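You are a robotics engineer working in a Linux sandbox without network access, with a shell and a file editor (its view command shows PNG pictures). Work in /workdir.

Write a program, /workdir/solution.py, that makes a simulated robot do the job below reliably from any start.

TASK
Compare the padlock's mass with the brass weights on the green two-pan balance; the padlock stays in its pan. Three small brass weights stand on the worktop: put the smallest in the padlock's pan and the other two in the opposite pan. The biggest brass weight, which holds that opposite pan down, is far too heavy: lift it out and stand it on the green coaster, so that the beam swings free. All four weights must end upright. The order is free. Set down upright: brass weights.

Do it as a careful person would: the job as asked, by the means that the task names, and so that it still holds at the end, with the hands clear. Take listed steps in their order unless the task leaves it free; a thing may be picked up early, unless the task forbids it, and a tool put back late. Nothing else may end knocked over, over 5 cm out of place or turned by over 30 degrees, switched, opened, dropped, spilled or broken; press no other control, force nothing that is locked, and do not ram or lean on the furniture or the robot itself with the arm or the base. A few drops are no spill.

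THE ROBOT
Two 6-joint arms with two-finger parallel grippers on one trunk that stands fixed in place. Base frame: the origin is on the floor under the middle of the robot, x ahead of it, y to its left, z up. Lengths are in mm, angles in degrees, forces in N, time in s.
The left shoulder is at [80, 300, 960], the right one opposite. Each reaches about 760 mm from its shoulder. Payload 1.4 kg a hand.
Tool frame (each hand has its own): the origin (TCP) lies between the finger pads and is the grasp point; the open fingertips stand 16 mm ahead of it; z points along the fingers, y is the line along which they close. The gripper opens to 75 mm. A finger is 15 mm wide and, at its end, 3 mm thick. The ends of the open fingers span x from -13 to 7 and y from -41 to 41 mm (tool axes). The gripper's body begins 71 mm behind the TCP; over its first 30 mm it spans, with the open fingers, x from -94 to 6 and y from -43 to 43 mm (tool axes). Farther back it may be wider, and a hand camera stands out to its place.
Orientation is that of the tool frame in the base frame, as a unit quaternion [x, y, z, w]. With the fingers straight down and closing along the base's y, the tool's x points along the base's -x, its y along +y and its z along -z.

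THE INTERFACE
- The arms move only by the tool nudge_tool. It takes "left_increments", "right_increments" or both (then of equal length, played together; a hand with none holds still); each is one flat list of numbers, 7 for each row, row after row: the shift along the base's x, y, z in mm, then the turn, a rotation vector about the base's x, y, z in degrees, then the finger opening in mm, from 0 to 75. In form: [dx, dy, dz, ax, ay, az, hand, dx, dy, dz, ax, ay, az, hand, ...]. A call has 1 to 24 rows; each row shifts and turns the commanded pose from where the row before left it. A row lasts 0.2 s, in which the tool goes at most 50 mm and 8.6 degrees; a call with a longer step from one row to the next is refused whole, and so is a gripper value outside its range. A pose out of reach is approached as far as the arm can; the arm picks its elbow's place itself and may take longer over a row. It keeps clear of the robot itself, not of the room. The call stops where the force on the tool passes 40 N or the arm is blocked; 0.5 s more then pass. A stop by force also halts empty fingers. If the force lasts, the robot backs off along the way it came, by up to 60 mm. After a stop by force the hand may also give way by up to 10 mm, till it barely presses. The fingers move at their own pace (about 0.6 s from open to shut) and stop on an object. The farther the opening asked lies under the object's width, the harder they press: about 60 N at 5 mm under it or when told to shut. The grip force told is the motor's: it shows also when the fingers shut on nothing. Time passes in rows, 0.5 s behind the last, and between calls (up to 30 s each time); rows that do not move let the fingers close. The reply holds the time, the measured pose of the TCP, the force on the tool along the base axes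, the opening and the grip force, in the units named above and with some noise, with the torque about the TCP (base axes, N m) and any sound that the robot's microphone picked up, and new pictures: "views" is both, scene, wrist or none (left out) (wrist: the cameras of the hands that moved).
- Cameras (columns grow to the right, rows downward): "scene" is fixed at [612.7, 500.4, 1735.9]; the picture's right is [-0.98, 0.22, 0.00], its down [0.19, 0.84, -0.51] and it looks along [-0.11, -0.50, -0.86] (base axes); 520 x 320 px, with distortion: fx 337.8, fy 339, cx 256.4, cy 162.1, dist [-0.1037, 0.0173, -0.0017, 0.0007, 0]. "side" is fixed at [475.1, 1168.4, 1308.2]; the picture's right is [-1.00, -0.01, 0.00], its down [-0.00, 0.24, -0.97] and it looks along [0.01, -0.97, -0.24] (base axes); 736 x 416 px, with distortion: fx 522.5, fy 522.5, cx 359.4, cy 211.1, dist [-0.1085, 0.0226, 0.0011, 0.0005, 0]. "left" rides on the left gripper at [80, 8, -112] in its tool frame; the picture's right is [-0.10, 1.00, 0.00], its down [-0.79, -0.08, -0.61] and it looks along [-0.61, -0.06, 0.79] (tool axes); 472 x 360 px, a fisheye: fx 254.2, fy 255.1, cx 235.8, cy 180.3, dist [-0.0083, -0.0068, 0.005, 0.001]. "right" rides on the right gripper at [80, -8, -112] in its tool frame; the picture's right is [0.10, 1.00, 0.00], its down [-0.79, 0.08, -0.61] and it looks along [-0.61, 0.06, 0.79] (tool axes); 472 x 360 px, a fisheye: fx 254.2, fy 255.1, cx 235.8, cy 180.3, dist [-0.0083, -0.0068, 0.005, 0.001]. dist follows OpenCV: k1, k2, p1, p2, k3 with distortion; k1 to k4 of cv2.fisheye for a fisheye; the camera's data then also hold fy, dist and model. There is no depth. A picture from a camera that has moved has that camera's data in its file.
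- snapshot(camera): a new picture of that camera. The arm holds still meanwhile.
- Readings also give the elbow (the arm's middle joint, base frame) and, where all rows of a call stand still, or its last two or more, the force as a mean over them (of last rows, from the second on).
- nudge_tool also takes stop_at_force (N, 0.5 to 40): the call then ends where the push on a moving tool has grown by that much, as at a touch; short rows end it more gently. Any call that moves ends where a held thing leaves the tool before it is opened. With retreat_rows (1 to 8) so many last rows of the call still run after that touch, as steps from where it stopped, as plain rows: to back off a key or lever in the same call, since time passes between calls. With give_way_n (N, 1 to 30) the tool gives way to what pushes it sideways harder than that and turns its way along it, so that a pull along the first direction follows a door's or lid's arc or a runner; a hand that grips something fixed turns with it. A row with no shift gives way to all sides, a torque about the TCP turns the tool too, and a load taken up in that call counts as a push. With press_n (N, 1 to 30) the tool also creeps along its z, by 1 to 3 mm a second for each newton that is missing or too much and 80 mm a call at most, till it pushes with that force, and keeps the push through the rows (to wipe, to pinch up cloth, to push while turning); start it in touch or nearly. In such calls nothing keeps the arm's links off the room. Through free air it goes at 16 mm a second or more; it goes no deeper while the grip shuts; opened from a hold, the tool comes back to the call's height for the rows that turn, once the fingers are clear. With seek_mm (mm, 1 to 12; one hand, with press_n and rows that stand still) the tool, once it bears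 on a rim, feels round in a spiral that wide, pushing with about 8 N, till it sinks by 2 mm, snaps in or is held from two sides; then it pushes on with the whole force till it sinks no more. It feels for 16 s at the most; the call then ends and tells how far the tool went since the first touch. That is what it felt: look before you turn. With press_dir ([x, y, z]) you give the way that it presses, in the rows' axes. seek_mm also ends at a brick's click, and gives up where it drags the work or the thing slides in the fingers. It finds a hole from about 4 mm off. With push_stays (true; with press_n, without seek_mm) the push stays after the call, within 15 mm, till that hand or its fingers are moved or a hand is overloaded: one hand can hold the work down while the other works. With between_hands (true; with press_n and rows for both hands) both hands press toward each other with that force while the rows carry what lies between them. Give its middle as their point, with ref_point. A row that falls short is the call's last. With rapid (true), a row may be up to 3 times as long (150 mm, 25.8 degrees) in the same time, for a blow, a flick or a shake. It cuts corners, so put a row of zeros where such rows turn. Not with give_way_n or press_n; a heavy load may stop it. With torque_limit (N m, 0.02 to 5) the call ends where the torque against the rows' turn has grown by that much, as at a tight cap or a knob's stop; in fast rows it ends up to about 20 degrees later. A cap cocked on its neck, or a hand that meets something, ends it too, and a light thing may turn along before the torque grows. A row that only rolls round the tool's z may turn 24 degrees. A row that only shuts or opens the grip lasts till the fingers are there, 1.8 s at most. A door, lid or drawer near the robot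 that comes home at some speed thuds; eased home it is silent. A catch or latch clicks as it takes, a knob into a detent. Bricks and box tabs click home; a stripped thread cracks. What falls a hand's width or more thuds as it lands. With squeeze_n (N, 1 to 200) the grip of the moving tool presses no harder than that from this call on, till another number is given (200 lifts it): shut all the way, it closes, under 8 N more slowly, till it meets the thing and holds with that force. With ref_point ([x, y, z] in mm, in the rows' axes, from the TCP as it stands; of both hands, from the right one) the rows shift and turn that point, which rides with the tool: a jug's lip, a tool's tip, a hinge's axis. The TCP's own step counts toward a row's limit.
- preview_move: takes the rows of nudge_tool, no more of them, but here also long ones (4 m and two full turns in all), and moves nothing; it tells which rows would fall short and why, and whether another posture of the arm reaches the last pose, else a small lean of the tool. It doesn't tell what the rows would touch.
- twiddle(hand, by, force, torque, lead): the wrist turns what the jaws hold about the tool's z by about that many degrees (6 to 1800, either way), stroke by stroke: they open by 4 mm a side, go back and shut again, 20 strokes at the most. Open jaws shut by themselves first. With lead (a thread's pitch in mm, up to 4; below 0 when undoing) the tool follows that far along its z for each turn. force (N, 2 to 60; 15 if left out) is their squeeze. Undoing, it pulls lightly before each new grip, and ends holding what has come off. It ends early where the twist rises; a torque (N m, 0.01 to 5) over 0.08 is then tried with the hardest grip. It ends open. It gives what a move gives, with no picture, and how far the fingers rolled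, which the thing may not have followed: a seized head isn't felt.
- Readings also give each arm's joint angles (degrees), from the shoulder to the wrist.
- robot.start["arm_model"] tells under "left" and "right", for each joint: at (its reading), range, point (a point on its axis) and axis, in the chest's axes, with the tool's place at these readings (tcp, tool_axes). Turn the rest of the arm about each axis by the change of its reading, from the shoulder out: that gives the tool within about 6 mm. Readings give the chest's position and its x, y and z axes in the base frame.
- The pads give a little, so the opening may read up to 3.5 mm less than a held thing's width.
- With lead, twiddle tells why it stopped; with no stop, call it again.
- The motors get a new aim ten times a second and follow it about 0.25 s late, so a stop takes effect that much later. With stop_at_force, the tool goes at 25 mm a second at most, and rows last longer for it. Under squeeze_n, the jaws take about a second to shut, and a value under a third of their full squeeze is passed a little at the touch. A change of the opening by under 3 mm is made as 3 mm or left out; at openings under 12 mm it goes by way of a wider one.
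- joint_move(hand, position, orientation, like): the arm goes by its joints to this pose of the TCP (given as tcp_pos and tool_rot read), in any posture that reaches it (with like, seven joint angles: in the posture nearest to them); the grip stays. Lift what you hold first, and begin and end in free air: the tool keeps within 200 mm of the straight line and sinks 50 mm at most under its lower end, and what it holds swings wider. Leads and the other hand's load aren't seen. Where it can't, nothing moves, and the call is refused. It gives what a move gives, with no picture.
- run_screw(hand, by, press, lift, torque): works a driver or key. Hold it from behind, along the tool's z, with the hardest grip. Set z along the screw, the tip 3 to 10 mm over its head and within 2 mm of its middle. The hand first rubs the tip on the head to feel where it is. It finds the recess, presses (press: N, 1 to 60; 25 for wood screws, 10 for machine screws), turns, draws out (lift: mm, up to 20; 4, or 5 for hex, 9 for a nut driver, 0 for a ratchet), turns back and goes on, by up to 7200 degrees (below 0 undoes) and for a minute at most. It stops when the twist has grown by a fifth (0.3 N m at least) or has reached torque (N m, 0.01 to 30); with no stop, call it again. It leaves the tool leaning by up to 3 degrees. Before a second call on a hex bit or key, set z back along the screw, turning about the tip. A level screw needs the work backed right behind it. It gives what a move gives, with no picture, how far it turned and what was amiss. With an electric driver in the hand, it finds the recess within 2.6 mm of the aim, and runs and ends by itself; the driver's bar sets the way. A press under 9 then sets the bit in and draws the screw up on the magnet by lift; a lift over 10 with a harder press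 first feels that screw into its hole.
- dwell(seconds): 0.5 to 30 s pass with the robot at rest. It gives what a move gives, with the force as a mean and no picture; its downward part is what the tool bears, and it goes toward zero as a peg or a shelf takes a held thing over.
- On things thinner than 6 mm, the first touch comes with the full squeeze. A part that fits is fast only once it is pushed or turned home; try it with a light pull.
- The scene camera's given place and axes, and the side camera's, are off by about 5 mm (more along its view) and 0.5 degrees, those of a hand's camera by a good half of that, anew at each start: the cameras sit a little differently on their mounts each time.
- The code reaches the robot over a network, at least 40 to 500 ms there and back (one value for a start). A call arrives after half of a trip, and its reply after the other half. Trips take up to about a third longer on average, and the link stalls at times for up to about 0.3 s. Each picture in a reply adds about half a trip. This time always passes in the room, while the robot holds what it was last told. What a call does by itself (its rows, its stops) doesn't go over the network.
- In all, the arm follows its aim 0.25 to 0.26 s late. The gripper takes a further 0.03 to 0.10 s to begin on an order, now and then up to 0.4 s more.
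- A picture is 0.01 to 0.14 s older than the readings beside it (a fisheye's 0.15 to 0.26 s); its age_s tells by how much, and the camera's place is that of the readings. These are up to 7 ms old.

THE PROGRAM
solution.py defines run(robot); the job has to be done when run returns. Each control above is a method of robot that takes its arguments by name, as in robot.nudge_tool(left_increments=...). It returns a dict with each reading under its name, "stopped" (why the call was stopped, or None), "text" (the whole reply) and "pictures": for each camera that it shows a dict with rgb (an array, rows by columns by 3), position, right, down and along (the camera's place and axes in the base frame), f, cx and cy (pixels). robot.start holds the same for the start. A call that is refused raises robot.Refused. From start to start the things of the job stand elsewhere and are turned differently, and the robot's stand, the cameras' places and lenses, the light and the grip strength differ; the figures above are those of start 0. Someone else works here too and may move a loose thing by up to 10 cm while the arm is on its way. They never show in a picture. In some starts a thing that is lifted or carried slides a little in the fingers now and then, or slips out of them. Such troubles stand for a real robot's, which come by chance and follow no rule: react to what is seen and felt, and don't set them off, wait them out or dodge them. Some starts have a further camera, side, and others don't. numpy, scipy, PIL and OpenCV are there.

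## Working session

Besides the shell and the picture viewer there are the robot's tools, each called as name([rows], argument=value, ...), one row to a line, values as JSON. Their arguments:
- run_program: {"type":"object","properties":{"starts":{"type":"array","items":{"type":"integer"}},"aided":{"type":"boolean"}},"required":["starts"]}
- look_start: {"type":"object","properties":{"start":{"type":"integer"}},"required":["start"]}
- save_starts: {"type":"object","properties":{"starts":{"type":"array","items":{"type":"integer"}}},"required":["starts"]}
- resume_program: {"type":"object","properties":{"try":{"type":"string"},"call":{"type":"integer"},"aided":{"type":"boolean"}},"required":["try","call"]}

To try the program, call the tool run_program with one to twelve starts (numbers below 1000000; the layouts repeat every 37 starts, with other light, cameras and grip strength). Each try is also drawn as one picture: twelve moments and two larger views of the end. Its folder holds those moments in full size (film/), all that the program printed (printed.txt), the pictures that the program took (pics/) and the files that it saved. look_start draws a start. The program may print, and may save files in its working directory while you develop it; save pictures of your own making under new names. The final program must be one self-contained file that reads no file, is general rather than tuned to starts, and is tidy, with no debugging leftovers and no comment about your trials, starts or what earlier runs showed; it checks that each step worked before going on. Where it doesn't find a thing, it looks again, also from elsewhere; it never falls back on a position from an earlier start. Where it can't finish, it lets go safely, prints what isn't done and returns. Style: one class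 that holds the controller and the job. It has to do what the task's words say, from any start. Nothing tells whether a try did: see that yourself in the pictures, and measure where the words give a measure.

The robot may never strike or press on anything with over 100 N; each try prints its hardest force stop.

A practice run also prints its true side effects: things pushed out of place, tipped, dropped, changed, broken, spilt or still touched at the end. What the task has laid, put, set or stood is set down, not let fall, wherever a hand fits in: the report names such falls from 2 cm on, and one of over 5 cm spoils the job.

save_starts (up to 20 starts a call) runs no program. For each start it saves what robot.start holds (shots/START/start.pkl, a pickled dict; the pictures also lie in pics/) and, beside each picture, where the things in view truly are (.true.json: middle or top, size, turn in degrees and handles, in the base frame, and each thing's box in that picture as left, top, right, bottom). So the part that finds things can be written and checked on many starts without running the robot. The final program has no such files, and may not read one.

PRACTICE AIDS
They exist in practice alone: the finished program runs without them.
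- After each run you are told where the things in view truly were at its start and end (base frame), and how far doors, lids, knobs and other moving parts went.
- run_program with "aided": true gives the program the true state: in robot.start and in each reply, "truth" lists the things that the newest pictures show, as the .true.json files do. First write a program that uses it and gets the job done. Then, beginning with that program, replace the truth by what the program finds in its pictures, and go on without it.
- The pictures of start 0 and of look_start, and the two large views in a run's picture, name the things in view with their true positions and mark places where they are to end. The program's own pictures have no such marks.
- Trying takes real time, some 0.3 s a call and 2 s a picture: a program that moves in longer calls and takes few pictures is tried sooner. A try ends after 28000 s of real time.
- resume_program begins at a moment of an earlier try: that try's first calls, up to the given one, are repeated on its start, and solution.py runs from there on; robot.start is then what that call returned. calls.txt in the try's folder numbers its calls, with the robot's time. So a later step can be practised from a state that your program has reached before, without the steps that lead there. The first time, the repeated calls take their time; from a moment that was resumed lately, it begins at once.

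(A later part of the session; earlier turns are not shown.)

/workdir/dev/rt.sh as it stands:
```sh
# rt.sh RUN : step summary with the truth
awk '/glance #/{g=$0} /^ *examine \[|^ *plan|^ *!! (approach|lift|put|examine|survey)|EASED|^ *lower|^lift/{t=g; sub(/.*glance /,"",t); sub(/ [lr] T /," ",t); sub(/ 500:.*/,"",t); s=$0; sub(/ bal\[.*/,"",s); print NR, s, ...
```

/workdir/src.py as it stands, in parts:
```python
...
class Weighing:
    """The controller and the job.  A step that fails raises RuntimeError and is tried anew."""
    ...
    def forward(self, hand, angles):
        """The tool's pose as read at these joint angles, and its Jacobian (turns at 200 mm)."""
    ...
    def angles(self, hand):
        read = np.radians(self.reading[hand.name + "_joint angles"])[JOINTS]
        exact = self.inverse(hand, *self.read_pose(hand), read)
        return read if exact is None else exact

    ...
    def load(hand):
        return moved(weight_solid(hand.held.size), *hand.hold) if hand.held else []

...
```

run_program(starts=[317,319,321,324,325,326,328,331], aided=true)

```text
start 317: the program ran to its end; ended at 398 s after 214 calls; force stops 0; side effects: none; picture: runs/037_start317/film.png
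truly, at the start (base frame, mm): 20 g brass weight middle [595.0, 181.0, 909.0], turned -66.0 degrees; left balance pan top [680.0, 99.0, 1012.0], turned -90.0 degrees; 100 g brass weight middle [662.0, -245.0, 915.0], turned 81.0 degrees; right balance pan top [680.0, -99.0, 980.0], turned -90.0 degrees; 50 g brass weight middle [549.0, -116.0, 912.0], turned 86.0 degrees; 500 g brass weight middle [700.0, -99.0, 1006.0], turned 0.0 degrees; green coaster middle [579.0, 305.0, 902.0], turned 98.0 degrees; dishwasher start button middle [508.0, -212.0, 783.0], slid to -0.0 (shut 0.0, open 2.0); dishwasher power button middle [508.0, 126.0, 783.0], slid to -0.0 (shut 0.0, open 2.0); dishwasher program dial middle [499.0, 67.0, 789.0], turned to 0.0 degrees (shut 0.0, open 240.0); black patterned coffee saucer middle [713.0, 310.0, 908.0], turned 0.0 degrees; black patterned coffee cup middle [720.0, 313.0, 931.0], turned 19.0 degrees; right balance pan middle [680.0, -99.0, 982.0], turned to -9.0 degrees (shut -12.0, open 12.0); left balance pan middle [680.0, 99.0, 1013.0], turned to -9.0 degrees (shut -12.0, open 12.0); padlock middle [695.0, 96.0, 1019.0], turned 0.0 degrees; two-pan balance middle [680.0, 0.0, 967.0], turned -90.0 degrees
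truly, at the end (base frame, mm): 20 g brass weight middle [656.0, 108.0, 1005.0], turned -85.0 degrees; left balance pan top [680.0, 100.0, 996.0], turned -90.0 degrees; 100 g brass weight middle [694.0, -121.0, 1011.0], turned 92.0 degrees; right balance pan top [680.0, -100.0, 996.0], turned -90.0 degrees; 50 g brass weight middle [656.0, -107.0, 1008.0], turned 85.0 degrees; 500 g brass weight middle [582.0, 307.0, 931.0], turned 60.0 degrees; green coaster middle [579.0, 305.0, 902.0], turned 98.0 degrees; dishwasher start button middle [508.0, -212.0, 783.0], slid to -0.0 (shut 0.0, open 2.0); black patterned coffee cup middle [720.0, 313.0, 931.0], turned 19.0 degrees; black patterned coffee saucer middle [713.0, 310.0, 908.0], turned 0.0 degrees; dishwasher power button middle [508.0, 126.0, 783.0], slid to -0.0 (shut 0.0, open 2.0); left balance pan middle [680.0, 100.0, 997.0], turned to 0.1 degrees (shut -12.0, open 12.0); right balance pan middle [680.0, -100.0, 997.0], turned to 0.1 degrees (shut -12.0, open 12.0); dishwasher program dial middle [499.0, 67.0, 789.0], turned to 0.0 degrees (shut 0.0, open 240.0); padlock middle [695.0, 98.0, 1003.0], turned 0.0 degrees; water glass middle [730.0, 590.0, 963.0], turned 25.0 degrees
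truly, parts that move: dishwasher start button slides from 0 (shut) to 2 (open) mm: -0 at the start, -0 to -0 on the way, -0 at the end; dishwasher power button slides from 0 (shut) to 2 (open) mm: -0 at the start, -0 to -0 on the way, -0 at the end; dishwasher program dial turns from 0 (shut) to 240 (open) degrees: 0 at the start, 0 to 0 on the way, 0 at the end; right balance pan turns from -12 (shut) to 12 (open) degrees: -9 at the start, -9 to -9 on the way, -9 at the end; left balance pan turns from -12 (shut) to 12 (open) degrees: -9 at the start, -9 to -9 on the way, -9 at the end; balance beam turns from -9 (shut) to 9 (open) degrees: 9 at the start, -9 to 9 on the way, -0.1 at the end; coffee machine button slides from 0 (shut) to 3 (open) mm: -0 at the start, -0 to -0 on the way, -0 at the end; right balance pan turns from -12 (shut) to 12 (open) degrees: 9 at the start, 9 to 9 on the way, 9 at the end
Trouble: the right hand doesn't get where it is sent.

start 319: the program ran to its end; ended at 400 s after 177 calls; force stops 0; side effects: none; picture: runs/037_start319/film.png
truly, at the start (base frame, mm): 20 g brass weight middle [499.0, 91.0, 909.0], turned -48.0 degrees; left balance pan top [680.0, 99.0, 1012.0], turned -90.0 degrees; 100 g brass weight middle [650.0, -204.0, 915.0], turned -108.0 degrees; right balance pan top [680.0, -99.0, 980.0], turned -90.0 degrees; 50 g brass weight middle [592.0, -23.0, 912.0], turned -87.0 degrees; 500 g brass weight middle [700.0, -99.0, 1006.0], turned 0.0 degrees; green coaster middle [547.0, 291.0, 902.0], turned 129.0 degrees; dishwasher start button middle [508.0, -212.0, 783.0], slid to -0.0 (shut 0.0, open 2.0); dishwasher power button middle [508.0, 126.0, 783.0], slid to -0.0 (shut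 0.0, open 2.0); dishwasher program dial middle [499.0, 67.0, 789.0], turned to 0.0 degrees (shut 0.0, open 240.0); black patterned coffee saucer middle [713.0, 310.0, 908.0], turned 0.0 degrees; black patterned coffee cup middle [720.0, 313.0, 931.0], turned 19.0 degrees; right balance pan middle [680.0, -99.0, 982.0], turned to -9.0 degrees (shut -12.0, open 12.0); left balance pan middle [680.0, 99.0, 1013.0], turned to -9.0 degrees (shut -12.0, open 12.0); padlock middle [695.0, 96.0, 1019.0], turned 0.0 degrees; two-pan balance middle [680.0, 0.0, 967.0], turned -90.0 degrees
truly, at the end (base frame, mm): 20 g brass weight middle [658.0, 108.0, 1005.0], turned -38.0 degrees; left balance pan top [680.0, 100.0, 996.0], turned -90.0 degrees; 100 g brass weight middle [694.0, -120.0, 1011.0], turned -140.0 degrees; right balance pan top [680.0, -100.0, 996.0], turned -90.0 degrees; 50 g brass weight middle [658.0, -108.0, 1008.0], turned -72.0 degrees; 500 g brass weight middle [547.0, 292.0, 931.0], turned 57.0 degrees; green coaster middle [547.0, 291.0, 902.0], turned 129.0 degrees; dishwasher start button middle [508.0, -212.0, 783.0], slid to -0.0 (shut 0.0, open 2.0); black patterned coffee cup middle [720.0, 313.0, 931.0], turned 19.0 degrees; black patterned coffee saucer middle [713.0, 310.0, 908.0], turned 0.0 degrees; dishwasher power button middle [508.0, 126.0, 783.0], slid to -0.0 (shut 0.0, open 2.0); left balance pan middle [680.0, 100.0, 997.0], turned to 0.0 degrees (shut -12.0, open 12.0); dishwasher program dial middle [499.0, 67.0, 789.0], turned to 0.0 degrees (shut 0.0, open 240.0); right balance pan middle [680.0, -100.0, 997.0], turned to 0.0 degrees (shut -12.0, open 12.0); padlock middle [695.0, 98.0, 1003.0], turned 0.0 degrees; water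 glass middle [730.0, 590.0, 963.0], turned 25.0 degrees
truly, parts that move: dishwasher start button slides from 0 (shut) to 2 (open) mm: -0 at the start, -0 to -0 on the way, -0 at the end; dishwasher power button slides from 0 (shut) to 2 (open) mm: -0 at the start, -0 to -0 on the way, -0 at the end; dishwasher program dial turns from 0 (shut) to 240 (open) degrees: 0 at the start, 0 to 0 on the way, 0 at the end; right balance pan turns from -12 (shut) to 12 (open) degrees: -9 at the start, -9 to -9 on the way, -9 at the end; left balance pan turns from -12 (shut) to 12 (open) degrees: -9 at the start, -9 to -9 on the way, -9 at the end; balance beam turns from -9 (shut) to 9 (open) degrees: 9 at the start, -9 to 9 on the way, -0 at the end; coffee machine button slides from 0 (shut) to 3 (open) mm: -0 at the start, -0 to -0 on the way, -0 at the end; right balance pan turns from -12 (shut) to 12 (open) degrees: 9 at the start, 9 to 9 on the way, 9 at the end

start 321: the program ran to its end; ended at 305 s after 149 calls; force stops 0; side effects: none; picture: runs/037_start321/film.png
truly, at the start (base frame, mm): 20 g brass weight middle [529.0, 47.0, 909.0], turned -77.0 degrees; left balance pan top [680.0, 99.0, 1012.0], turned -90.0 degrees; 100 g brass weight middle [520.0, -149.0, 915.0], turned 100.0 degrees; right balance pan top [680.0, -99.0, 980.0], turned -90.0 degrees; 50 g brass weight middle [527.0, -95.0, 912.0], turned -45.0 degrees; 500 g brass weight middle [700.0, -99.0, 1006.0], turned 0.0 degrees; green coaster middle [540.0, 203.0, 902.0], turned 160.0 degrees; dishwasher start button middle [508.0, -212.0, 783.0], slid to -0.0 (shut 0.0, open 2.0); dishwasher power button middle [508.0, 126.0, 783.0], slid to -0.0 (shut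 0.0, open 2.0); dishwasher program dial middle [499.0, 67.0, 789.0], turned to -0.0 degrees (shut 0.0, open 240.0); black patterned coffee saucer middle [713.0, 310.0, 908.0], turned 0.0 degrees; black patterned coffee cup middle [720.0, 313.0, 931.0], turned 19.0 degrees; right balance pan middle [680.0, -99.0, 982.0], turned to -9.0 degrees (shut -12.0, open 12.0); left balance pan middle [680.0, 99.0, 1013.0], turned to -9.0 degrees (shut -12.0, open 12.0); padlock middle [695.0, 96.0, 1019.0], turned 0.0 degrees; two-pan balance middle [680.0, 0.0, 967.0], turned -90.0 degrees
truly, at the end (base frame, mm): 20 g brass weight middle [656.0, 108.0, 1005.0], turned -66.0 degrees; left balance pan top [680.0, 100.0, 996.0], turned -90.0 degrees; 100 g brass weight middle [695.0, -120.0, 1011.0], turned 97.0 degrees; right balance pan top [680.0, -100.0, 996.0], turned -90.0 degrees; 50 g brass weight middle [658.0, -108.0, 1008.0], turned -53.0 degrees; 500 g brass weight middle [540.0, 205.0, 931.0], turned 28.0 degrees; green coaster middle [540.0, 203.0, 902.0], turned 160.0 degrees; dishwasher start button middle [508.0, -212.0, 783.0], slid to -0.0 (shut 0.0, open 2.0); black patterned coffee cup middle [720.0, 313.0, 931.0], turned 19.0 degrees; black patterned coffee saucer middle [713.0, 310.0, 908.0], turned 0.0 degrees; dishwasher power button middle [508.0, 126.0, 783.0], slid to -0.0 (shut 0.0, open 2.0); right balance pan middle [680.0, -100.0, 997.0], turned to 0.0 degrees (shut -12.0, open 12.0); left balance pan middle [680.0, 100.0, 997.0], turned to 0.0 degrees (shut -12.0, open 12.0); dishwasher program dial middle [499.0, 67.0, 789.0], turned to -0.0 degrees (shut 0.0, open 240.0); padlock middle [695.0, 98.0, 1003.0], turned 0.0 degrees; water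 glass middle [730.0, 590.0, 963.0], turned 25.0 degrees
truly, parts that move: dishwasher start button slides from 0 (shut) to 2 (open) mm: -0 at the start, -0 to -0 on the way, -0 at the end; dishwasher power button slides from 0 (shut) to 2 (open) mm: -0 at the start, -0 to -0 on the way, -0 at the end; dishwasher program dial turns from 0 (shut) to 240 (open) degrees: -0 at the start, -0 to -0 on the way, -0 at the end; right balance pan turns from -12 (shut) to 12 (open) degrees: -9 at the start, -9 to -9 on the way, -9 at the end; left balance pan turns from -12 (shut) to 12 (open) degrees: -9 at the start, -9 to -9 on the way, -9 at the end; balance beam turns from -9 (shut) to 9 (open) degrees: 9 at the start, -9 to 9 on the way, -0 at the end; coffee machine button slides from 0 (shut) to 3 (open) mm: -0 at the start, -0 to -0 on the way, -0 at the end; right balance pan turns from -12 (shut) to 12 (open) degrees: 9 at the start, 9 to 9 on the way, 9 at the end

start 324: the program ran to its end; ended at 480 s after 217 calls; force stops 0; side effects: none; picture: runs/037_start324/film.png
truly, at the start (base frame, mm): 20 g brass weight middle [601.0, -10.0, 909.0], turned -178.0 degrees; left balance pan top [680.0, 49.0, 1012.0], turned -90.0 degrees; 100 g brass weight middle [535.0, -186.0, 915.0], turned 104.0 degrees; right balance pan top [680.0, -149.0, 980.0], turned -90.0 degrees; 50 g brass weight middle [602.0, -139.0, 912.0], turned -137.0 degrees; 500 g brass weight middle [700.0, -149.0, 1006.0], turned 0.0 degrees; green coaster middle [588.0, 188.0, 902.0], turned 85.0 degrees; dishwasher start button middle [508.0, -262.0, 783.0], slid to -0.0 (shut 0.0, open 2.0); dishwasher power button middle [508.0, 76.0, 783.0], slid to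 -0.0 (shut 0.0, open 2.0); dishwasher program dial middle [499.0, 17.0, 789.0], turned to -0.0 degrees (shut 0.0, open 240.0); black patterned coffee saucer middle [713.0, 260.0, 908.0], turned 0.0 degrees; black patterned coffee cup middle [720.0, 263.0, 931.0], turned 19.0 degrees; right balance pan middle [680.0, -149.0, 982.0], turned to -9.0 degrees (shut -12.0, open 12.0); two-pan balance middle [680.0, -50.0, 967.0], turned -90.0 degrees; balance beam middle [680.0, -50.0, 965.0], turned to 9.0 degrees (shut -9.0, open 9.0); corner drawer middle [717.0, 492.0, 765.0], slid to 0.0 (shut 0.0, open 379.0)
truly, at the end (base frame, mm): 20 g brass weight middle [658.0, 58.0, 1005.0], turned 171.0 degrees; left balance pan top [680.0, 50.0, 996.0], turned -90.0 degrees; 100 g brass weight middle [693.0, -170.0, 1011.0], turned 94.0 degrees; right balance pan top [680.0, -150.0, 996.0], turned -90.0 degrees; 50 g brass weight middle [659.0, -161.0, 1008.0], turned -114.0 degrees; 500 g brass weight middle [587.0, 189.0, 931.0], turned 40.0 degrees; green coaster middle [588.0, 188.0, 902.0], turned 85.0 degrees; dishwasher start button middle [508.0, -262.0, 783.0], slid to -0.0 (shut 0.0, open 2.0); black patterned coffee cup middle [720.0, 263.0, 931.0], turned 19.0 degrees; right balance pan middle [680.0, -150.0, 997.0], turned to -0.1 degrees (shut -12.0, open 12.0); black patterned coffee saucer middle [713.0, 260.0, 908.0], turned 0.0 degrees; dishwasher power button middle [508.0, 76.0, 783.0], slid to -0.0 (shut 0.0, open 2.0); water glass middle [730.0, 540.0, 963.0], turned 25.0 degrees; left balance pan middle [680.0, 50.0, 997.0], turned to -0.1 degrees (shut -12.0, open 12.0); balance beam middle [680.0, -50.0, 965.0], turned to 0.1 degrees (shut -9.0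, open 9.0); dishwasher program dial middle [499.0, 17.0, 789.0], turned to -0.0 degrees (shut 0.0, open 240.0)
truly, parts that move: dishwasher start button slides from 0 (shut) to 2 (open) mm: -0 at the start, -0 to -0 on the way, -0 at the end; dishwasher power button slides from 0 (shut) to 2 (open) mm: -0 at the start, -0 to -0 on the way, -0 at the end; dishwasher program dial turns from 0 (shut) to 240 (open) degrees: -0 at the start, -0 to -0 on the way, -0 at the end; right balance pan turns from -12 (shut) to 12 (open) degrees: -9 at the start, -9 to -9 on the way, -9 at the end; balance beam turns from -9 (shut) to 9 (open) degrees: 9 at the start, -9 to 9 on the way, 0.1 at the end; corner drawer slides from 0 (shut) to 379 (open) mm: 0 at the start, 0 to 0 on the way, 0 at the end; left balance pan turns from -12 (shut) to 12 (open) degrees: -9 at the start, -9 to -9 on the way, -9 at the end; coffee machine button slides from 0 (shut) to 3 (open) mm: -0 at the start, -0 to -0 on the way, -0 at the end
Trouble: the 100 g weight slipped out.
Trouble: it isn't clear how the 100 g weight has landed.

start 325: the program ran to its end; ended at 264 s after 142 calls; force stops 0; side effects: none; picture: runs/037_start325/film.png
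truly, at the start (base frame, mm): 20 g brass weight middle [564.0, -119.0, 909.0], turned 17.0 degrees; left balance pan top [680.0, 49.0, 1012.0], turned -90.0 degrees; 100 g brass weight middle [524.0, -255.0, 915.0], turned -48.0 degrees; right balance pan top [680.0, -149.0, 980.0], turned -90.0 degrees; 50 g brass weight middle [521.0, -188.0, 912.0], turned -3.0 degrees; 500 g brass weight middle [700.0, -149.0, 1006.0], turned 0.0 degrees; green coaster middle [563.0, 206.0, 902.0], turned -19.0 degrees; dishwasher start button middle [508.0, -262.0, 783.0], slid to -0.0 (shut 0.0, open 2.0); dishwasher power button middle [508.0, 76.0, 783.0], slid to -0.0 (shut 0.0, open 2.0); dishwasher program dial middle [499.0, 17.0, 789.0], turned to 0.0 degrees (shut 0.0, open 240.0); black patterned coffee saucer middle [713.0, 260.0, 908.0], turned 0.0 degrees; black patterned coffee cup middle [720.0, 263.0, 931.0], turned 19.0 degrees; right balance pan middle [680.0, -149.0, 982.0], turned to -9.0 degrees (shut -12.0, open 12.0); two-pan balance middle [680.0, -50.0, 967.0], turned -90.0 degrees; balance beam middle [680.0, -50.0, 965.0], turned to 9.0 degrees (shut -9.0, open 9.0); corner drawer middle [717.0, 492.0, 765.0], slid to 0.0 (shut 0.0, open 379.0)
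truly, at the end (base frame, mm): 20 g brass weight middle [657.0, 56.0, 1005.0], turned 45.0 degrees; left balance pan top [680.0, 50.0, 996.0], turned -90.0 degrees; 100 g brass weight middle [693.0, -170.0, 1011.0], turned -41.0 degrees; right balance pan top [680.0, -150.0, 996.0], turned -90.0 degrees; 50 g brass weight middle [656.0, -155.0, 1008.0], turned -3.0 degrees; 500 g brass weight middle [555.0, 210.0, 931.0], turned 19.0 degrees; green coaster middle [563.0, 206.0, 902.0], turned -19.0 degrees; dishwasher start button middle [508.0, -262.0, 783.0], slid to -0.0 (shut 0.0, open 2.0); black patterned coffee cup middle [720.0, 263.0, 931.0], turned 19.0 degrees; right balance pan middle [680.0, -150.0, 997.0], turned to -0.0 degrees (shut -12.0, open 12.0); black patterned coffee saucer middle [713.0, 260.0, 908.0], turned 0.0 degrees; dishwasher power button middle [508.0, 76.0, 783.0], slid to -0.0 (shut 0.0, open 2.0); water glass middle [730.0, 540.0, 963.0], turned 25.0 degrees; left balance pan middle [680.0, 50.0, 997.0], turned to -0.0 degrees (shut -12.0, open 12.0); dishwasher program dial middle [499.0, 17.0, 789.0], turned to 0.0 degrees (shut 0.0, open 240.0); balance beam middle [680.0, -50.0, 965.0], turned to 0.0 degrees (shut -9.0, open 9.0)
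truly, parts that move: dishwasher start button slides from 0 (shut) to 2 (open) mm: -0 at the start, -0 to -0 on the way, -0 at the end; dishwasher power button slides from 0 (shut) to 2 (open) mm: -0 at the start, -0 to -0 on the way, -0 at the end; dishwasher program dial turns from 0 (shut) to 240 (open) degrees: 0 at the start, 0 to 0 on the way, 0 at the end; right balance pan turns from -12 (shut) to 12 (open) degrees: -9 at the start, -9 to -9 on the way, -9 at the end; balance beam turns from -9 (shut) to 9 (open) degrees: 9 at the start, -9 to 9 on the way, 0 at the end; corner drawer slides from 0 (shut) to 379 (open) mm: 0 at the start, 0 to 0 on the way, 0 at the end; left balance pan turns from -12 (shut) to 12 (open) degrees: -9 at the start, -9 to -9 on the way, -9 at the end; coffee machine button slides from 0 (shut) to 3 (open) mm: -0 at the start, -0 to -0 on the way, -0 at the end

start 326: the program ran to its end; ended at 294 s after 145 calls; force stops 0; side effects: none; picture: runs/037_start326/film.png
truly, at the start (base frame, mm): 20 g brass weight middle [587.0, -38.0, 909.0], turned 84.0 degrees; left balance pan top [680.0, 99.0, 1012.0], turned -90.0 degrees; 100 g brass weight middle [645.0, -228.0, 915.0], turned -23.0 degrees; right balance pan top [680.0, -99.0, 980.0], turned -90.0 degrees; 50 g brass weight middle [545.0, -32.0, 912.0], turned -164.0 degrees; 500 g brass weight middle [700.0, -99.0, 1006.0], turned 0.0 degrees; green coaster middle [564.0, 233.0, 902.0], turned 136.0 degrees; dishwasher start button middle [508.0, -212.0, 783.0], slid to -0.0 (shut 0.0, open 2.0); dishwasher power button middle [508.0, 126.0, 783.0], slid to -0.0 (shut 0.0, open 2.0); dishwasher program dial middle [499.0, 67.0,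 789.0], turned to 0.0 degrees (shut 0.0, open 240.0); black patterned coffee saucer middle [713.0, 310.0, 908.0], turned 0.0 degrees; black patterned coffee cup middle [720.0, 313.0, 931.0], turned 19.0 degrees; right balance pan middle [680.0, -99.0, 982.0], turned to -9.0 degrees (shut -12.0, open 12.0); left balance pan middle [680.0, 99.0, 1013.0], turned to -9.0 degrees (shut -12.0, open 12.0); padlock middle [695.0, 96.0, 1019.0], turned 0.0 degrees; two-pan balance middle [680.0, 0.0, 967.0], turned -90.0 degrees
truly, at the end (base frame, mm): 20 g brass weight middle [661.0, 106.0, 1005.0], turned 77.0 degrees; left balance pan top [680.0, 100.0, 996.0], turned -90.0 degrees; 100 g brass weight middle [693.0, -119.0, 1011.0], turned -15.0 degrees; right balance pan top [680.0, -100.0, 996.0], turned -90.0 degrees; 50 g brass weight middle [652.0, -107.0, 1008.0], turned -177.0 degrees; 500 g brass weight middle [564.0, 240.0, 931.0], turned 7.0 degrees; green coaster middle [564.0, 233.0, 902.0], turned 136.0 degrees; dishwasher start button middle [508.0, -212.0, 783.0], slid to -0.0 (shut 0.0, open 2.0); black patterned coffee cup middle [720.0, 313.0, 931.0], turned 19.0 degrees; black patterned coffee saucer middle [713.0, 310.0, 908.0], turned 0.0 degrees; dishwasher power button middle [508.0, 126.0, 783.0], slid to -0.0 (shut 0.0, open 2.0); left balance pan middle [680.0, 100.0, 997.0], turned to -0.1 degrees (shut -12.0, open 12.0); dishwasher program dial middle [499.0, 67.0, 789.0], turned to 0.0 degrees (shut 0.0, open 240.0); right balance pan middle [680.0, -100.0, 997.0], turned to -0.1 degrees (shut -12.0, open 12.0); padlock middle [695.0, 98.0, 1004.0], turned 0.0 degrees; water glass middle [730.0, 590.0, 963.0], turned 25.0 degrees
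truly, parts that move: dishwasher start button slides from 0 (shut) to 2 (open) mm: -0 at the start, -0 to -0 on the way, -0 at the end; dishwasher power button slides from 0 (shut) to 2 (open) mm: -0 at the start, -0 to -0 on the way, -0 at the end; dishwasher program dial turns from 0 (shut) to 240 (open) degrees: 0 at the start, 0 to 0 on the way, 0 at the end; right balance pan turns from -12 (shut) to 12 (open) degrees: -9 at the start, -9 to -9 on the way, -9 at the end; left balance pan turns from -12 (shut) to 12 (open) degrees: -9 at the start, -9 to -9 on the way, -9 at the end; balance beam turns from -9 (shut) to 9 (open) degrees: 9 at the start, -9 to 9 on the way, 0.1 at the end; coffee machine button slides from 0 (shut) to 3 (open) mm: -0 at the start, -0 to -0 on the way, -0 at the end; right balance pan turns from -12 (shut) to 12 (open) degrees: 9 at the start, 9 to 9 on the way, 9 at the end
Trouble: the 50 g weight is not where it was.

start 328: the program ran to its end; ended at 312 s after 167 calls; force stops 0; side effects: none; picture: runs/037_start328/film.png
truly, at the start (base frame, mm): 20 g brass weight middle [572.0, 35.0, 909.0], turned 20.0 degrees; left balance pan top [680.0, 49.0, 1012.0], turned -90.0 degrees; 100 g brass weight middle [543.0, -314.0, 915.0], turned 43.0 degrees; right balance pan top [680.0, -149.0, 980.0], turned -90.0 degrees; 50 g brass weight middle [554.0, -181.0, 912.0], turned 130.0 degrees; 500 g brass weight middle [700.0, -149.0, 1006.0], turned 0.0 degrees; green coaster middle [558.0, 288.0, 902.0], turned -132.0 degrees; dishwasher start button middle [508.0, -262.0, 783.0], slid to -0.0 (shut 0.0, open 2.0); dishwasher power button middle [508.0, 76.0, 783.0], slid to -0.0 (shut 0.0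, open 2.0); black patterned coffee saucer middle [713.0, 260.0, 908.0], turned 0.0 degrees; dishwasher program dial middle [499.0, 17.0, 789.0], turned to 0.0 degrees (shut 0.0, open 240.0); black patterned coffee cup middle [720.0, 263.0, 931.0], turned 19.0 degrees; right balance pan middle [680.0, -149.0, 982.0], turned to -9.0 degrees (shut -12.0, open 12.0); two-pan balance middle [680.0, -50.0, 967.0], turned -90.0 degrees; balance beam middle [680.0, -50.0, 965.0], turned to 9.0 degrees (shut -9.0, open 9.0); corner drawer middle [717.0, 492.0, 765.0], slid to 0.0 (shut 0.0, open 379.0)
truly, at the end (base frame, mm): 20 g brass weight middle [656.0, 58.0, 1005.0], turned 34.0 degrees; left balance pan top [680.0, 50.0, 996.0], turned -90.0 degrees; 100 g brass weight middle [684.0, -172.0, 1011.0], turned 57.0 degrees; right balance pan top [680.0, -150.0, 996.0], turned -90.0 degrees; 50 g brass weight middle [656.0, -139.0, 1008.0], turned 107.0 degrees; 500 g brass weight middle [557.0, 289.0, 931.0], turned 64.0 degrees; green coaster middle [558.0, 288.0, 902.0], turned -132.0 degrees; dishwasher start button middle [508.0, -262.0, 783.0], slid to -0.0 (shut 0.0, open 2.0); black patterned coffee cup middle [720.0, 263.0, 931.0], turned 19.0 degrees; black patterned coffee saucer middle [713.0, 260.0, 908.0], turned 0.0 degrees; right balance pan middle [680.0, -150.0, 997.0], turned to -0.1 degrees (shut -12.0, open 12.0); dishwasher power button middle [508.0, 76.0, 783.0], slid to -0.0 (shut 0.0, open 2.0); water glass middle [730.0, 540.0, 963.0], turned 25.0 degrees; left balance pan middle [680.0, 50.0, 997.0], turned to -0.1 degrees (shut -12.0, open 12.0); dishwasher program dial middle [499.0, 17.0, 789.0], turned to 0.0 degrees (shut 0.0, open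 240.0); balance beam middle [680.0, -50.0, 965.0], turned to 0.1 degrees (shut -9.0, open 9.0)
truly, parts that move: dishwasher start button slides from 0 (shut) to 2 (open) mm: -0 at the start, -0 to -0 on the way, -0 at the end; dishwasher power button slides from 0 (shut) to 2 (open) mm: -0 at the start, -0 to -0 on the way, -0 at the end; dishwasher program dial turns from 0 (shut) to 240 (open) degrees: 0 at the start, 0 to 0 on the way, 0 at the end; right balance pan turns from -12 (shut) to 12 (open) degrees: -9 at the start, -9 to -9 on the way, -9 at the end; balance beam turns from -9 (shut) to 9 (open) degrees: 9 at the start, -9 to 9 on the way, 0.1 at the end; corner drawer slides from 0 (shut) to 379 (open) mm: 0 at the start, 0 to 0 on the way, 0 at the end; left balance pan turns from -12 (shut) to 12 (open) degrees: -9 at the start, -9 to -9 on the way, -9 at the end; coffee machine button slides from 0 (shut) to 3 (open) mm: -0 at the start, -0 to -0 on the way, -0 at the end

start 331: the program ran to its end; ended at 345 s after 157 calls; force stops 0; side effects: none; picture: runs/037_start331/film.png
truly, at the start (base frame, mm): 20 g brass weight middle [522.0, -85.0, 909.0], turned 112.0 degrees; left balance pan top [680.0, 99.0, 1012.0], turned -90.0 degrees; 100 g brass weight middle [655.0, -235.0, 915.0], turned 13.0 degrees; right balance pan top [680.0, -99.0, 980.0], turned -90.0 degrees; 50 g brass weight middle [555.0, 13.0, 912.0], turned 175.0 degrees; 500 g brass weight middle [700.0, -99.0, 1006.0], turned 0.0 degrees; green coaster middle [551.0, 313.0, 902.0], turned -42.0 degrees; dishwasher start button middle [508.0, -212.0, 783.0], slid to -0.0 (shut 0.0, open 2.0); dishwasher power button middle [508.0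, 126.0, 783.0], slid to -0.0 (shut 0.0, open 2.0); dishwasher program dial middle [499.0, 67.0, 789.0], turned to -0.0 degrees (shut 0.0, open 240.0); black patterned coffee saucer middle [713.0, 310.0, 908.0], turned 0.0 degrees; black patterned coffee cup middle [720.0, 313.0, 931.0], turned 19.0 degrees; right balance pan middle [680.0, -99.0, 982.0], turned to -9.0 degrees (shut -12.0, open 12.0); left balance pan middle [680.0, 99.0, 1013.0], turned to -9.0 degrees (shut -12.0, open 12.0); padlock middle [695.0, 96.0, 1019.0], turned 0.0 degrees; two-pan balance middle [680.0, 0.0, 967.0], turned -90.0 degrees
truly, at the end (base frame, mm): 20 g brass weight middle [658.0, 109.0, 1005.0], turned 135.0 degrees; left balance pan top [680.0, 100.0, 996.0], turned -90.0 degrees; 100 g brass weight middle [695.0, -120.0, 1011.0], turned 30.0 degrees; right balance pan top [680.0, -100.0, 996.0], turned -90.0 degrees; 50 g brass weight middle [657.0, -108.0, 1008.0], turned 160.0 degrees; 500 g brass weight middle [552.0, 316.0, 931.0], turned 54.0 degrees; green coaster middle [551.0, 313.0, 902.0], turned -42.0 degrees; dishwasher start button middle [508.0, -212.0, 783.0], slid to -0.0 (shut 0.0, open 2.0); black patterned coffee cup middle [720.0, 313.0, 931.0], turned 19.0 degrees; black patterned coffee saucer middle [713.0, 310.0, 908.0], turned 0.0 degrees; dishwasher power button middle [508.0, 126.0, 783.0], slid to -0.0 (shut 0.0, open 2.0); right balance pan middle [680.0, -100.0, 997.0], turned to -0.0 degrees (shut -12.0, open 12.0); left balance pan middle [680.0, 100.0, 997.0], turned to -0.0 degrees (shut -12.0, open 12.0); dishwasher program dial middle [499.0, 67.0, 789.0], turned to -0.0 degrees (shut 0.0, open 240.0); padlock middle [695.0, 98.0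, 1004.0], turned 0.0 degrees; water glass middle [730.0, 590.0, 963.0], turned 25.0 degrees
truly, parts that move: dishwasher start button slides from 0 (shut) to 2 (open) mm: -0 at the start, -0 to -0 on the way, -0 at the end; dishwasher power button slides from 0 (shut) to 2 (open) mm: -0 at the start, -0 to -0 on the way, -0 at the end; dishwasher program dial turns from 0 (shut) to 240 (open) degrees: -0 at the start, -0 to -0 on the way, -0 at the end; right balance pan turns from -12 (shut) to 12 (open) degrees: -9 at the start, -9 to -9 on the way, -9 at the end; left balance pan turns from -12 (shut) to 12 (open) degrees: -9 at the start, -9 to -9 on the way, -9 at the end; balance beam turns from -9 (shut) to 9 (open) degrees: 9 at the start, -9 to 9 on the way, 0 at the end; coffee machine button slides from 0 (shut) to 3 (open) mm: -0 at the start, -0 to -0 on the way, -0 at the end; right balance pan turns from -12 (shut) to 12 (open) degrees: 9 at the start, 9 to 9 on the way, 9 at the end
```

```bash
cd /workdir && for s in 317 319 324; do echo == $s; sh dev/rt.sh 037_start$s | cut -c1-170; done; grep -n -B14 "doesn't get where" runs/037_start317/log.txt | head -40 | cut -c1-170
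```

```text
== 317
31 plan 500 right t64 az5 sl0.5 m10.0 worktop | #12 20:595,181,900,0 100:662,-245,900,0 50:549,-116,900,0
51 lift right 500 | #21 20:595,181,900,0 100:662,-245,900,0 50:549,-116,900,0
76 lower [526.2 -3.9 923.6] | #30 20:595,181,900,0 100:662,-245,900,0 50:549,-116,900,0
89 plan 500 left t40 az-33 sl0.5 m11.8 coaster | #41 20:595,181,900,0 100:662,-245,900,0 50:549,-116,900,0
112 lift left 500 | #51 20:595,181,900,0 100:662,-245,900,0 50:549,-116,900,0
134 lower [589.6 308.8 931.2] | #59 20:595,181,900,0 100:662,-245,900,0 50:549,-116,900,0
146 plan 20 left t56 az-0 sl0.5 m10.7 left pan | #68 20:595,181,900,0 100:662,-245,900,0 50:549,-116,900,0
173 lift left 20 | #80 20:595,181,900,0 100:662,-245,900,0 50:549,-116,900,0
199 lower [654.3 108.1 996.2] | #89 20:631,110,1019,0 100:662,-245,900,0 50:549,-116,900,0
212 plan 100 right t52 az5 sl0.5 m11.8 right pan | #98 20:656,107,980,0 100:662,-245,900,0 50:549,-116,900,0
241 lift right 100 | #112 20:656,107,980,0 100:662,-245,900,0 50:549,-116,900,0
268 lower [693.4 -123.8 1032.3] | #121 20:656,107,980,0 100:670,-125,1048,8 50:549,-116,900,0
280 plan 50 right t54 az20 sl0.5 m11.8 right pan | #130 20:656,107,980,0 100:694,-120,1012,0 50:549,-116,900,0
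310 lift right 50 | #145 20:656,107,980,0 100:694,-120,1012,0 50:549,-116,900,0
338 !! put ("the right hand doesn't get where it is sent") | #154 20:656,107,980,0 100:694,-120,1012,0 50:638,-115,1043,0
359 lower [527.1 -3.6 918.6] | #163 20:656,107,980,0 100:694,-120,1012,0 50:520,0,942,1
373 plan 50 right t54 az33 sl0.5 m11.8 right pan | #174 20:656,107,980,0 100:694,-120,1012,0 50:525,5,900,0
398 lift right 50 | #185 20:656,107,980,0 100:694,-120,1012,0 50:525,5,900,0
426 lower [659.2 -109.4 1029. ] | #193 20:656,107,980,0 100:694,-120,1012,0 50:634,-112,1049,0
== 319
31 plan 500 right t68 az5 sl0.5 m9.9 worktop | #12 20:499,91,900,0 100:650,-204,900,0 50:592,-23,900,0
51 lift right 500 | #21 20:499,91,900,0 100:650,-204,900,0 50:592,-23,900,0
74 lower [527.9 -127. 922.7] | #29 20:499,91,900,0 100:650,-204,900,0 50:592,-23,900,0
86 plan 500 left t48 az-42 sl0.5 m11.8 coaster | #38 20:499,91,900,0 100:650,-204,900,0 50:592,-23,900,0
114 lift left 500 | #52 20:499,91,900,0 100:650,-204,900,0 50:592,-23,900,0
137 lower [550.9 291.9 930.9] | #61 20:499,91,900,0 100:650,-204,900,0 50:592,-23,900,0
149 plan 20 left t54 az-25 sl0.5 m11.8 left pan | #70 20:499,91,900,0 100:650,-204,900,0 50:592,-23,900,0
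175 lift left 20 | #82 20:499,91,900,0 100:650,-204,900,0 50:592,-23,900,0
199 lower [650.8 106.5 996.9] | #90 20:636,114,1017,1 100:650,-204,900,0 50:592,-23,900,0
217 plan 100 right t52 az49 sl0.5 m9.5 right pan | #101 20:658,107,980,0 100:650,-204,900,0 50:592,-23,900,0
245 lift right 100 | #115 20:658,107,980,0 100:650,-204,900,0 50:592,-23,900,0
271 lower [693. -125.3 1030.7] | #124 20:658,107,980,0 100:672,-125,1047,8 50:592,-23,900,0
285 plan 50 right t54 az15 sl0.5 m11.1 right pan | #134 20:658,107,980,0 100:694,-119,1012,0 50:592,-23,900,0
325 lift right 50 | #155 20:658,107,980,0 100:694,-119,1012,0 50:592,-23,900,0
351 lower [655.3 -112.1 1030.7] | #164 20:658,107,980,0 100:694,-119,1012,0 50:638,-113,1051,1
== 324
31 plan 500 right t60 az1 sl0.5 m11.1 worktop | #12 20:601,-10,900,0 100:535,-186,900,0 50:602,-139,900,0
51 lift right 500 | #21 20:601,-10,900,0 100:535,-186,900,0 50:602,-139,900,0
82 lower [527.8 46.8 928. ] | #32 20:601,-10,900,0 100:535,-186,900,0 50:602,-139,900,0
94 plan 500 left t40 az-28 sl0.5 m11.8 coaster | #41 20:601,-10,900,0 100:535,-186,900,0 50:602,-139,900,0
117 lift left 500 | #51 20:601,-10,900,0 100:535,-186,900,0 50:602,-139,900,0
140 lower [590.2 189. 933.6] | #60 20:601,-10,900,0 100:535,-186,900,0 50:602,-139,900,0
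152 plan 20 left t54 az-5 sl0.5 m10.0 left pan | #69 20:601,-10,900,0 100:535,-186,900,0 50:602,-139,900,0
181 lift left 20 | #83 20:601,-10,900,0 100:535,-186,900,0 50:602,-139,900,0
211 lower [650.1 55.7 997.3] | #93 20:634,64,1015,1 100:535,-186,900,0 50:602,-139,900,0
225 plan 100 right t56 az13 sl0.5 m11.8 right pan | #106 20:658,57,980,0 100:535,-186,900,0 50:602,-139,900,0
254 lift right 100 | #120 20:658,57,980,0 100:535,-186,900,0 50:602,-139,900,0
266 !! put ('the 100 g weight slipped out') | #124 20:658,57,980,0 100:529,-188,947,0 50:602,-139,900,0
292 !! examine ("it isn't clear how the 100 g weight has landed") | #136 20:658,57,980,0 100:572,-172,900,0 50:602,-139,900,0
318 examine [0.15, 0.11, 0.4, 0.49] [583.8 -171.4] lean0 b0 | #147 20:658,57,980,0 100:572,-172,900,0 50:602,-139,900,0
319 plan 100 right t54 az39 sl0.5 m8.6 right pan | #147 20:658,57,980,0 100:572,-172,900,0 50:602,-139,900,0
347 lift right 100 | #161 20:658,57,980,0 100:572,-172,900,0 50:602,-139,900,0
375 lower [690.3 -175.6 1030.6] | #170 20:658,57,980,0 100:673,-169,1052,5 50:602,-139,900,0
388 plan 50 right t56 az-9 sl0.5 m6.3 right pan | #181 20:658,57,980,0 100:693,-169,1012,0 50:602,-139,900,0
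422 lift right 50 | #198 20:658,57,980,0 100:693,-169,1012,0 50:602,-139,900,0
448 lower [652.9 -162.2 1029.9] | #207 20:658,57,980,0 100:693,-169,1012,0 50:638,-165,1047,3
323- glance #152 r T 20:656,107,980,0 100:694,-120,1012,0 50:615,-113,1087,0 500:582,307,905,0
324- look #152 r True 0.72/6 sh[7.6 -8.3 -21.3] sk[-0.6 5.8 0.3] sw-15.6
325- measure_hold [0.8] [11.1 0.3 15.8] up52.8
326- scan_worktop [0.91, 0.22] 500:coaster[587.9 301.6] 20:left pan[667.8 92.8] 100:right pan[704.7 -122. ] 50:hand[558.1 -117.1] c[588.5 305.3]
327- choose_setting t53 az18 sl0.5 m10.7 [664.1 -107.5]
328- move [640.5 -115.3 1068. ]
329-  #153 291s glide r 7 [641.4 -118.5 1062.2] w 19.1 f [4. 2. 2.] 
330- glance #154 r T 20:656,107,980,0 100:694,-120,1012,0 50:638,-115,1043,0 500:582,307,905,0
331- look #154 r True 0.54/1 sh[8.8 -7.8 -22. ] sk[-0.7 5.8 0.3] sw-15.6
332- measure_hold [0.67] [11.1 0.3 15.7] up52.3
333- move [658.7 -109.6 1041.1]
334-  #155 294s glide r 7 [659.1 -107.9 1050.6] w 19.1 f [4. 2. 2.] 
335-  #156 295s glide r 4 [657.8 -108.7 1028.2] w 19.1 f [6. 2. 2.] 
336-  #157 296s glide r 4 [657. -109.2 1057.7] w 19.1 f [-10. -4. -5.] 
337:  !! move RuntimeError("the right hand doesn't get where it is sent")
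338: !! put RuntimeError("the right hand doesn't get where it is sent")
```

```bash
cd /workdir && cat > dev/q1.py <<'E'
import pickle,sys,numpy as np
np.set_printoptions(precision=2,suppress=True,linewidth=200)
arm,chest,sends=pickle.load(open(f'runs/{sys.argv[1]}/sends.pkl','rb'))
a,b=int(sys.argv[2]),int(sys.argv[3])
for n,h,steps,r,held,burden,lag,who in sends:
    if a<=n<=b:
        print(n,who,len(steps),'sum',steps.sum(0)[:3],np.degrees(steps.sum(0)[3:]),'tcp',r[h+'_tcp_pos'],'q',r[h+'_joint angles'],'lag',np.degrees(lag))
print(np.array(arm['right']['range']))
E
python dev/q1.py 037_start317 151 158; sed -n 405,432p runs/037_start317/log.txt | cut -c1-150
```

```text
151 glide 8 sum [70.55 -2.74 -2.57] [-0.42  0.88 -2.11] tcp [610.7, -108.7, 1125.4] q [19.6, 38.3, 0.0, 36.2, 47.8, 91.6, 0.6] lag [-0.15  0.55 -0.35  0.28 -0.22 -0.25]
152 glance 1 sum [0. 0. 0.] [0. 0. 0.] tcp [611.1, -108.6, 1128.0] q [19.6, 38.3, 0.0, 35.8, 47.8, 91.6, 0.6] lag [-0.15  0.55 -0.35  0.28 -0.22 -0.25]
153 glide 7 sum [ 22.85   0.47 -41.91] [-0.32 -0.5  -0.99] tcp [633.8, -110.2, 1083.5] q [18.9, 38.9, 0.0, 45.8, 37.4, 92.2, 0.4] lag [-0.15  0.55  0.35 -0.28  0.22 -0.25]
154 glance 1 sum [0. 0. 0.] [0. 0. 0.] tcp [633.8, -110.3, 1083.5] q [18.9, 38.9, 0.0, 45.8, 37.4, 92.2, 0.4] lag [-0.15  0.55  0.35 -0.28  0.22 -0.25]
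155 glide 7 sum [ 15.58  13.13 -15.22] [ 0.75 -1.3   1.11] tcp [650.3, -100.1, 1072.6] q [19.1, 42.3, 0.0, 43.8, 34.3, 91.8, 0.3] lag [ 0.15  0.55 -0.35 -0.28 -0.22 -0.25]
156 glide 4 sum [ -1.09  -2.99 -14.79] [-0.57  1.64 -0.54] tcp [649.0, -100.9, 1050.2] q [19.2, 42.4, 0.0, 47.3, 32.8, 92.0, 0.4] lag [ 0.09  0.55  0.35 -0.28 -0.08 -0.17]
157 glide 4 sum [ 0.62 -1.79 17.66] [ 0.47 -1.41 -0.15] tcp [648.2, -101.4, 1079.7] q [19.1, 42.0, 0.0, 42.6, 35.5, 92.0, 0.4] lag [-0.09  0.43 -0.35  0.28 -0.1  -0.2 ]
158 glide 12 sum [-34.29  -8.62  69.62] [-0.    0.02 -0.16] tcp [615.0, -112.1, 1150.0] q [19.3, 42.6, 0.0, 23.7, 53.4, 92.2, 0.4] lag [ 0.15  0.55 -0.35  0.28  0.18 -0.02]
[[-148.  173.]
 [ -88.  118.]
 [   0.    0.]
 [   2.  175.]
 [ -88.   88.]
 [   2.  178.]
 [-118.  118.]]
 measure_hold [0.75] [10.9 0.2 14.8] up54.1
 choose_setting t54 az18 sl0.5 m11.1 [664.1 -107.5]
 move [620.8 -121.6 1109. ]
  #190 354s glide r 18 [622. -122.4 1113.4] w 19.1 f [-8. -3. -5.] 
 glance #191 r T 20:656,107,980,0 100:694,-120,1012,0 50:614,-112,1094,1 500:582,307,905,0
 look #191 r True 0.72/6 sh[9.4 -8. -20.9] sk[-0.8 5.7 0.1] sw-15.5
 measure_hold [0.83] [11.1 0.3 14.4] up54.8
 scan_worktop [] 500:coaster[587.4 302.4] 20:left pan[667.8 92.8] 100:right pan[704.7 -122. ] 50:hand[535.7  3.6] c[587.1 305.1]
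 choose_setting t55 az18 sl0.5 m11.2 [664.1 -107.5]
 move [641. -115.2 1066.9]
  #192 358s glide r 8 [638.8 -115.4 1067.4] w 19.1 f [1. 0. 3.] 
 glance #193 r T 20:656,107,980,0 100:694,-120,1012,0 50:634,-112,1049,0 500:582,307,905,0
 look #193 r True 0.56/1 sh[10.4 -8. -21.6] sk[-1.1 5.8 -0.1] sw-15.5
 measure_hold [0.85] [11.2 0.2 14.3] up55.0
 move [659.2 -109.4 1040. ]
  #194 362s glide r 8 [658.5 -110.8 1035.2] w 19.1 f [-7. -2. -4.] 
 trim [659.2 -109.4 1039. ]
  #195 363s trim r 3 [661.3 -109.3 1040.4] w 19.1 f [-6. -2. -3.] 
  #196 364s trim r 3 [661.1 -109.2 1040.6] w 19.1 f [0. 1. 0.] 
  #197 366s trim r 3 [658.7 -108.7 1034.6] w 19.1 f [5. 2. 2.] 
  #198 367s trim r 3 [658.8 -109. 1035.8] w 19.1 f [4. 2. 0.] 
 lower [659.2 -109.4 1029. ]
  #199 368s glide r 5 [659.9 -110.2 1034.8] w 19.1 f [8. 4. 2.] 
  #200 370s lower r 3 [659.5 -109.9 1031.5] w 19.1 f [8. 3. 2.] 
  #201 371s lower r 3 [660.4 -110.1 1030. ] w 19.1 f [8. 2. 1.] 
  #202 372s lower r 3 [660.2 -110.2 1029.4] w 19.1 f [6. 3. 2.] 
  #203 374s lower r 3 [659.8 -110.4 1027.4] w 19.1 f [5. 2. 2.] 
  #204 375s lower r 3 [659.6 -110.6 1023.9] w 19.1 f [8. 3. 2.] 
```

```bash
cd /workdir && cat > dev/q2.py <<'E'
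import pickle,sys,numpy as np
sys.path.insert(0,'.');from src import *
np.set_printoptions(precision=2,suppress=True,linewidth=200)
def load(run):
    arm,chest,sends=pickle.load(open(f'runs/{run}/sends.pkl','rb'))
    j=Weighing.__new__(Weighing);j.robot=Record(start={'arm_model':arm,'chest position':chest})
    return j,sends
if __name__=='__main__':
    j,sends=load(sys.argv[1]);a,b=int(sys.argv[2]),int(sys.argv[3]);prev={}
    for n,h,steps,r,held,burden,lag,who in sends:
        H=Record(name=h);j.reading=r;q=j.angles(H)
        if h in prev and a<=n<=b:
            q0=prev[h];J=j.forward(H,(q+q0)/2)[2];d=steps.sum(0)*[1,1,1,200,200,200]
            print(n,who,'cmd',np.degrees(np.linalg.solve(J,d)),'got',np.degrees(q-q0),'lag',np.degrees(lag),r['t'])
        prev[h]=q
E
python dev/q2.py 037_start317 149 158;python dev/q2.py 037_start317 192 200
```

```text
149 glance cmd [ 0. -0. -0.  0. -0. -0.] got [ 0.01 -0.05  0.09 -0.14  0.03 -0.01] lag [ 0.15 -0.55 -0.35  0.28  0.22  0.25] 280.0
150 glide cmd [ -0.37   4.45 -36.74  33.39  -0.33  -0.21] got [ -0.17   3.49 -37.74  34.08  -0.08  -0.02] lag [-0.15  0.55 -0.35  0.28 -0.06  0.08] 284.2
151 glide cmd [ -3.09  21.44 -32.74  12.25  -0.8   -0.58] got [ -3.    22.34 -33.3   12.44  -1.    -0.4 ] lag [-0.15  0.55 -0.35  0.28 -0.22 -0.25] 286.4
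152 glance cmd [ 0. -0. -0.  0. -0. -0.] got [-0.03 -0.05 -0.25 -0.13 -0.09 -0.03] lag [-0.15  0.55 -0.35  0.28 -0.22 -0.25] 287.2
153 glide cmd [ -0.48   0.51   9.88 -10.76   0.68  -0.12] got [ -0.69   0.67   9.83 -10.33   0.61  -0.08] lag [-0.15  0.55  0.35 -0.28  0.22 -0.25] 290.6
154 glance cmd [ 0. -0. -0.  0. -0.  0.] got [-0.01 -0.01  0.02 -0.01 -0.01 -0.01] lag [-0.15  0.55  0.35 -0.28  0.22 -0.25] 291.4
155 glide cmd [ 0.51  3.24 -0.81 -3.91 -0.66 -0.07] got [ 0.3   3.31 -1.71 -3.39 -0.41 -0.19] lag [ 0.15  0.55 -0.35 -0.28 -0.22 -0.25] 293.6
156 glide cmd [-0.15  0.13  1.97 -0.36  0.33  0.2 ] got [ 0.01  0.22  3.23 -1.21  0.2   0.13] lag [ 0.09  0.55  0.35 -0.28 -0.08 -0.17] 295.0
157 glide cmd [-0.18 -0.14 -2.81  1.47 -0.01 -0.03] got [ 0.03 -0.47 -4.38  2.46  0.21  0.05] lag [-0.09  0.43 -0.35  0.28 -0.1  -0.2 ] 296.5
158 glide cmd [  0.41   1.25 -20.2   18.98   0.5    0.29] got [  0.08   0.65 -19.05  18.04   0.01   0.04] lag [ 0.15  0.55 -0.35  0.28  0.18 -0.02] 299.6
192 glide cmd [ -0.99   0.32  11.68 -12.22  -1.59  -0.28] got [ -0.93   0.42  10.31 -10.59  -1.05   0.1 ] lag [-0.15  0.55  0.35 -0.28 -0.22 -0.25] 358.5
193 glance cmd [ 0. -0. -0.  0. -0.  0.] got [-0.    0.02 -0.01 -0.01 -0.   -0.  ] lag [-0.15  0.55  0.35 -0.28 -0.22 -0.25] 359.4
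194 glide cmd [ 0.19  3.78  0.23 -4.85  0.77 -0.09] got [-0.08  3.92  0.8  -4.62  0.29 -0.09] lag [-0.    0.55  0.12 -0.28  0.22 -0.25] 361.8
195 trim cmd [ 0.1  -0.3  -0.17 -0.46 -0.02 -0.  ] got [ 0.08  0.06 -0.4  -0.85  0.14 -0.  ] lag [ 0.1   0.39  0.22 -0.2   0.14  0.  ] 363.0
196 trim cmd [ 0.06 -0.19  0.1   1.03  0.02  0.  ] got [ 0.01  0.26 -0.67  0.67 -0.02  0.04] lag [0.1  0.3  0.27 0.2  0.15 0.  ] 364.3
197 trim cmd [ 0.05 -0.07 -0.02  0.65 -0.01  0.  ] got [ 0.11  0.07  0.49  0.49 -0.02 -0.03] lag [0.1  0.26 0.26 0.2  0.14 0.  ] 365.5
198 trim cmd [-0.03 -0.52 -0.26 -0.37  0.2  -0.  ] got [-0.02 -0.04 -0.14  0.07  0.06  0.08] lag [ 0.08 -0.    0.13  0.01  0.15  0.  ] 366.8
199 glide cmd [-0.3  -1.62  3.89 -3.6  -0.49 -0.35] got [-0.18 -1.26  3.3  -3.3  -0.2  -0.09] lag [-0.15 -0.55  0.35 -0.28 -0.22 -0.25] 368.4
200 lower cmd [-0.   -0.16  0.95 -0.8   0.   -0.  ] got [ 0.05 -0.36  1.44 -1.17  0.06  0.01] lag [-0.15 -0.55  0.35 -0.28 -0.22 -0.25] 369.7
```

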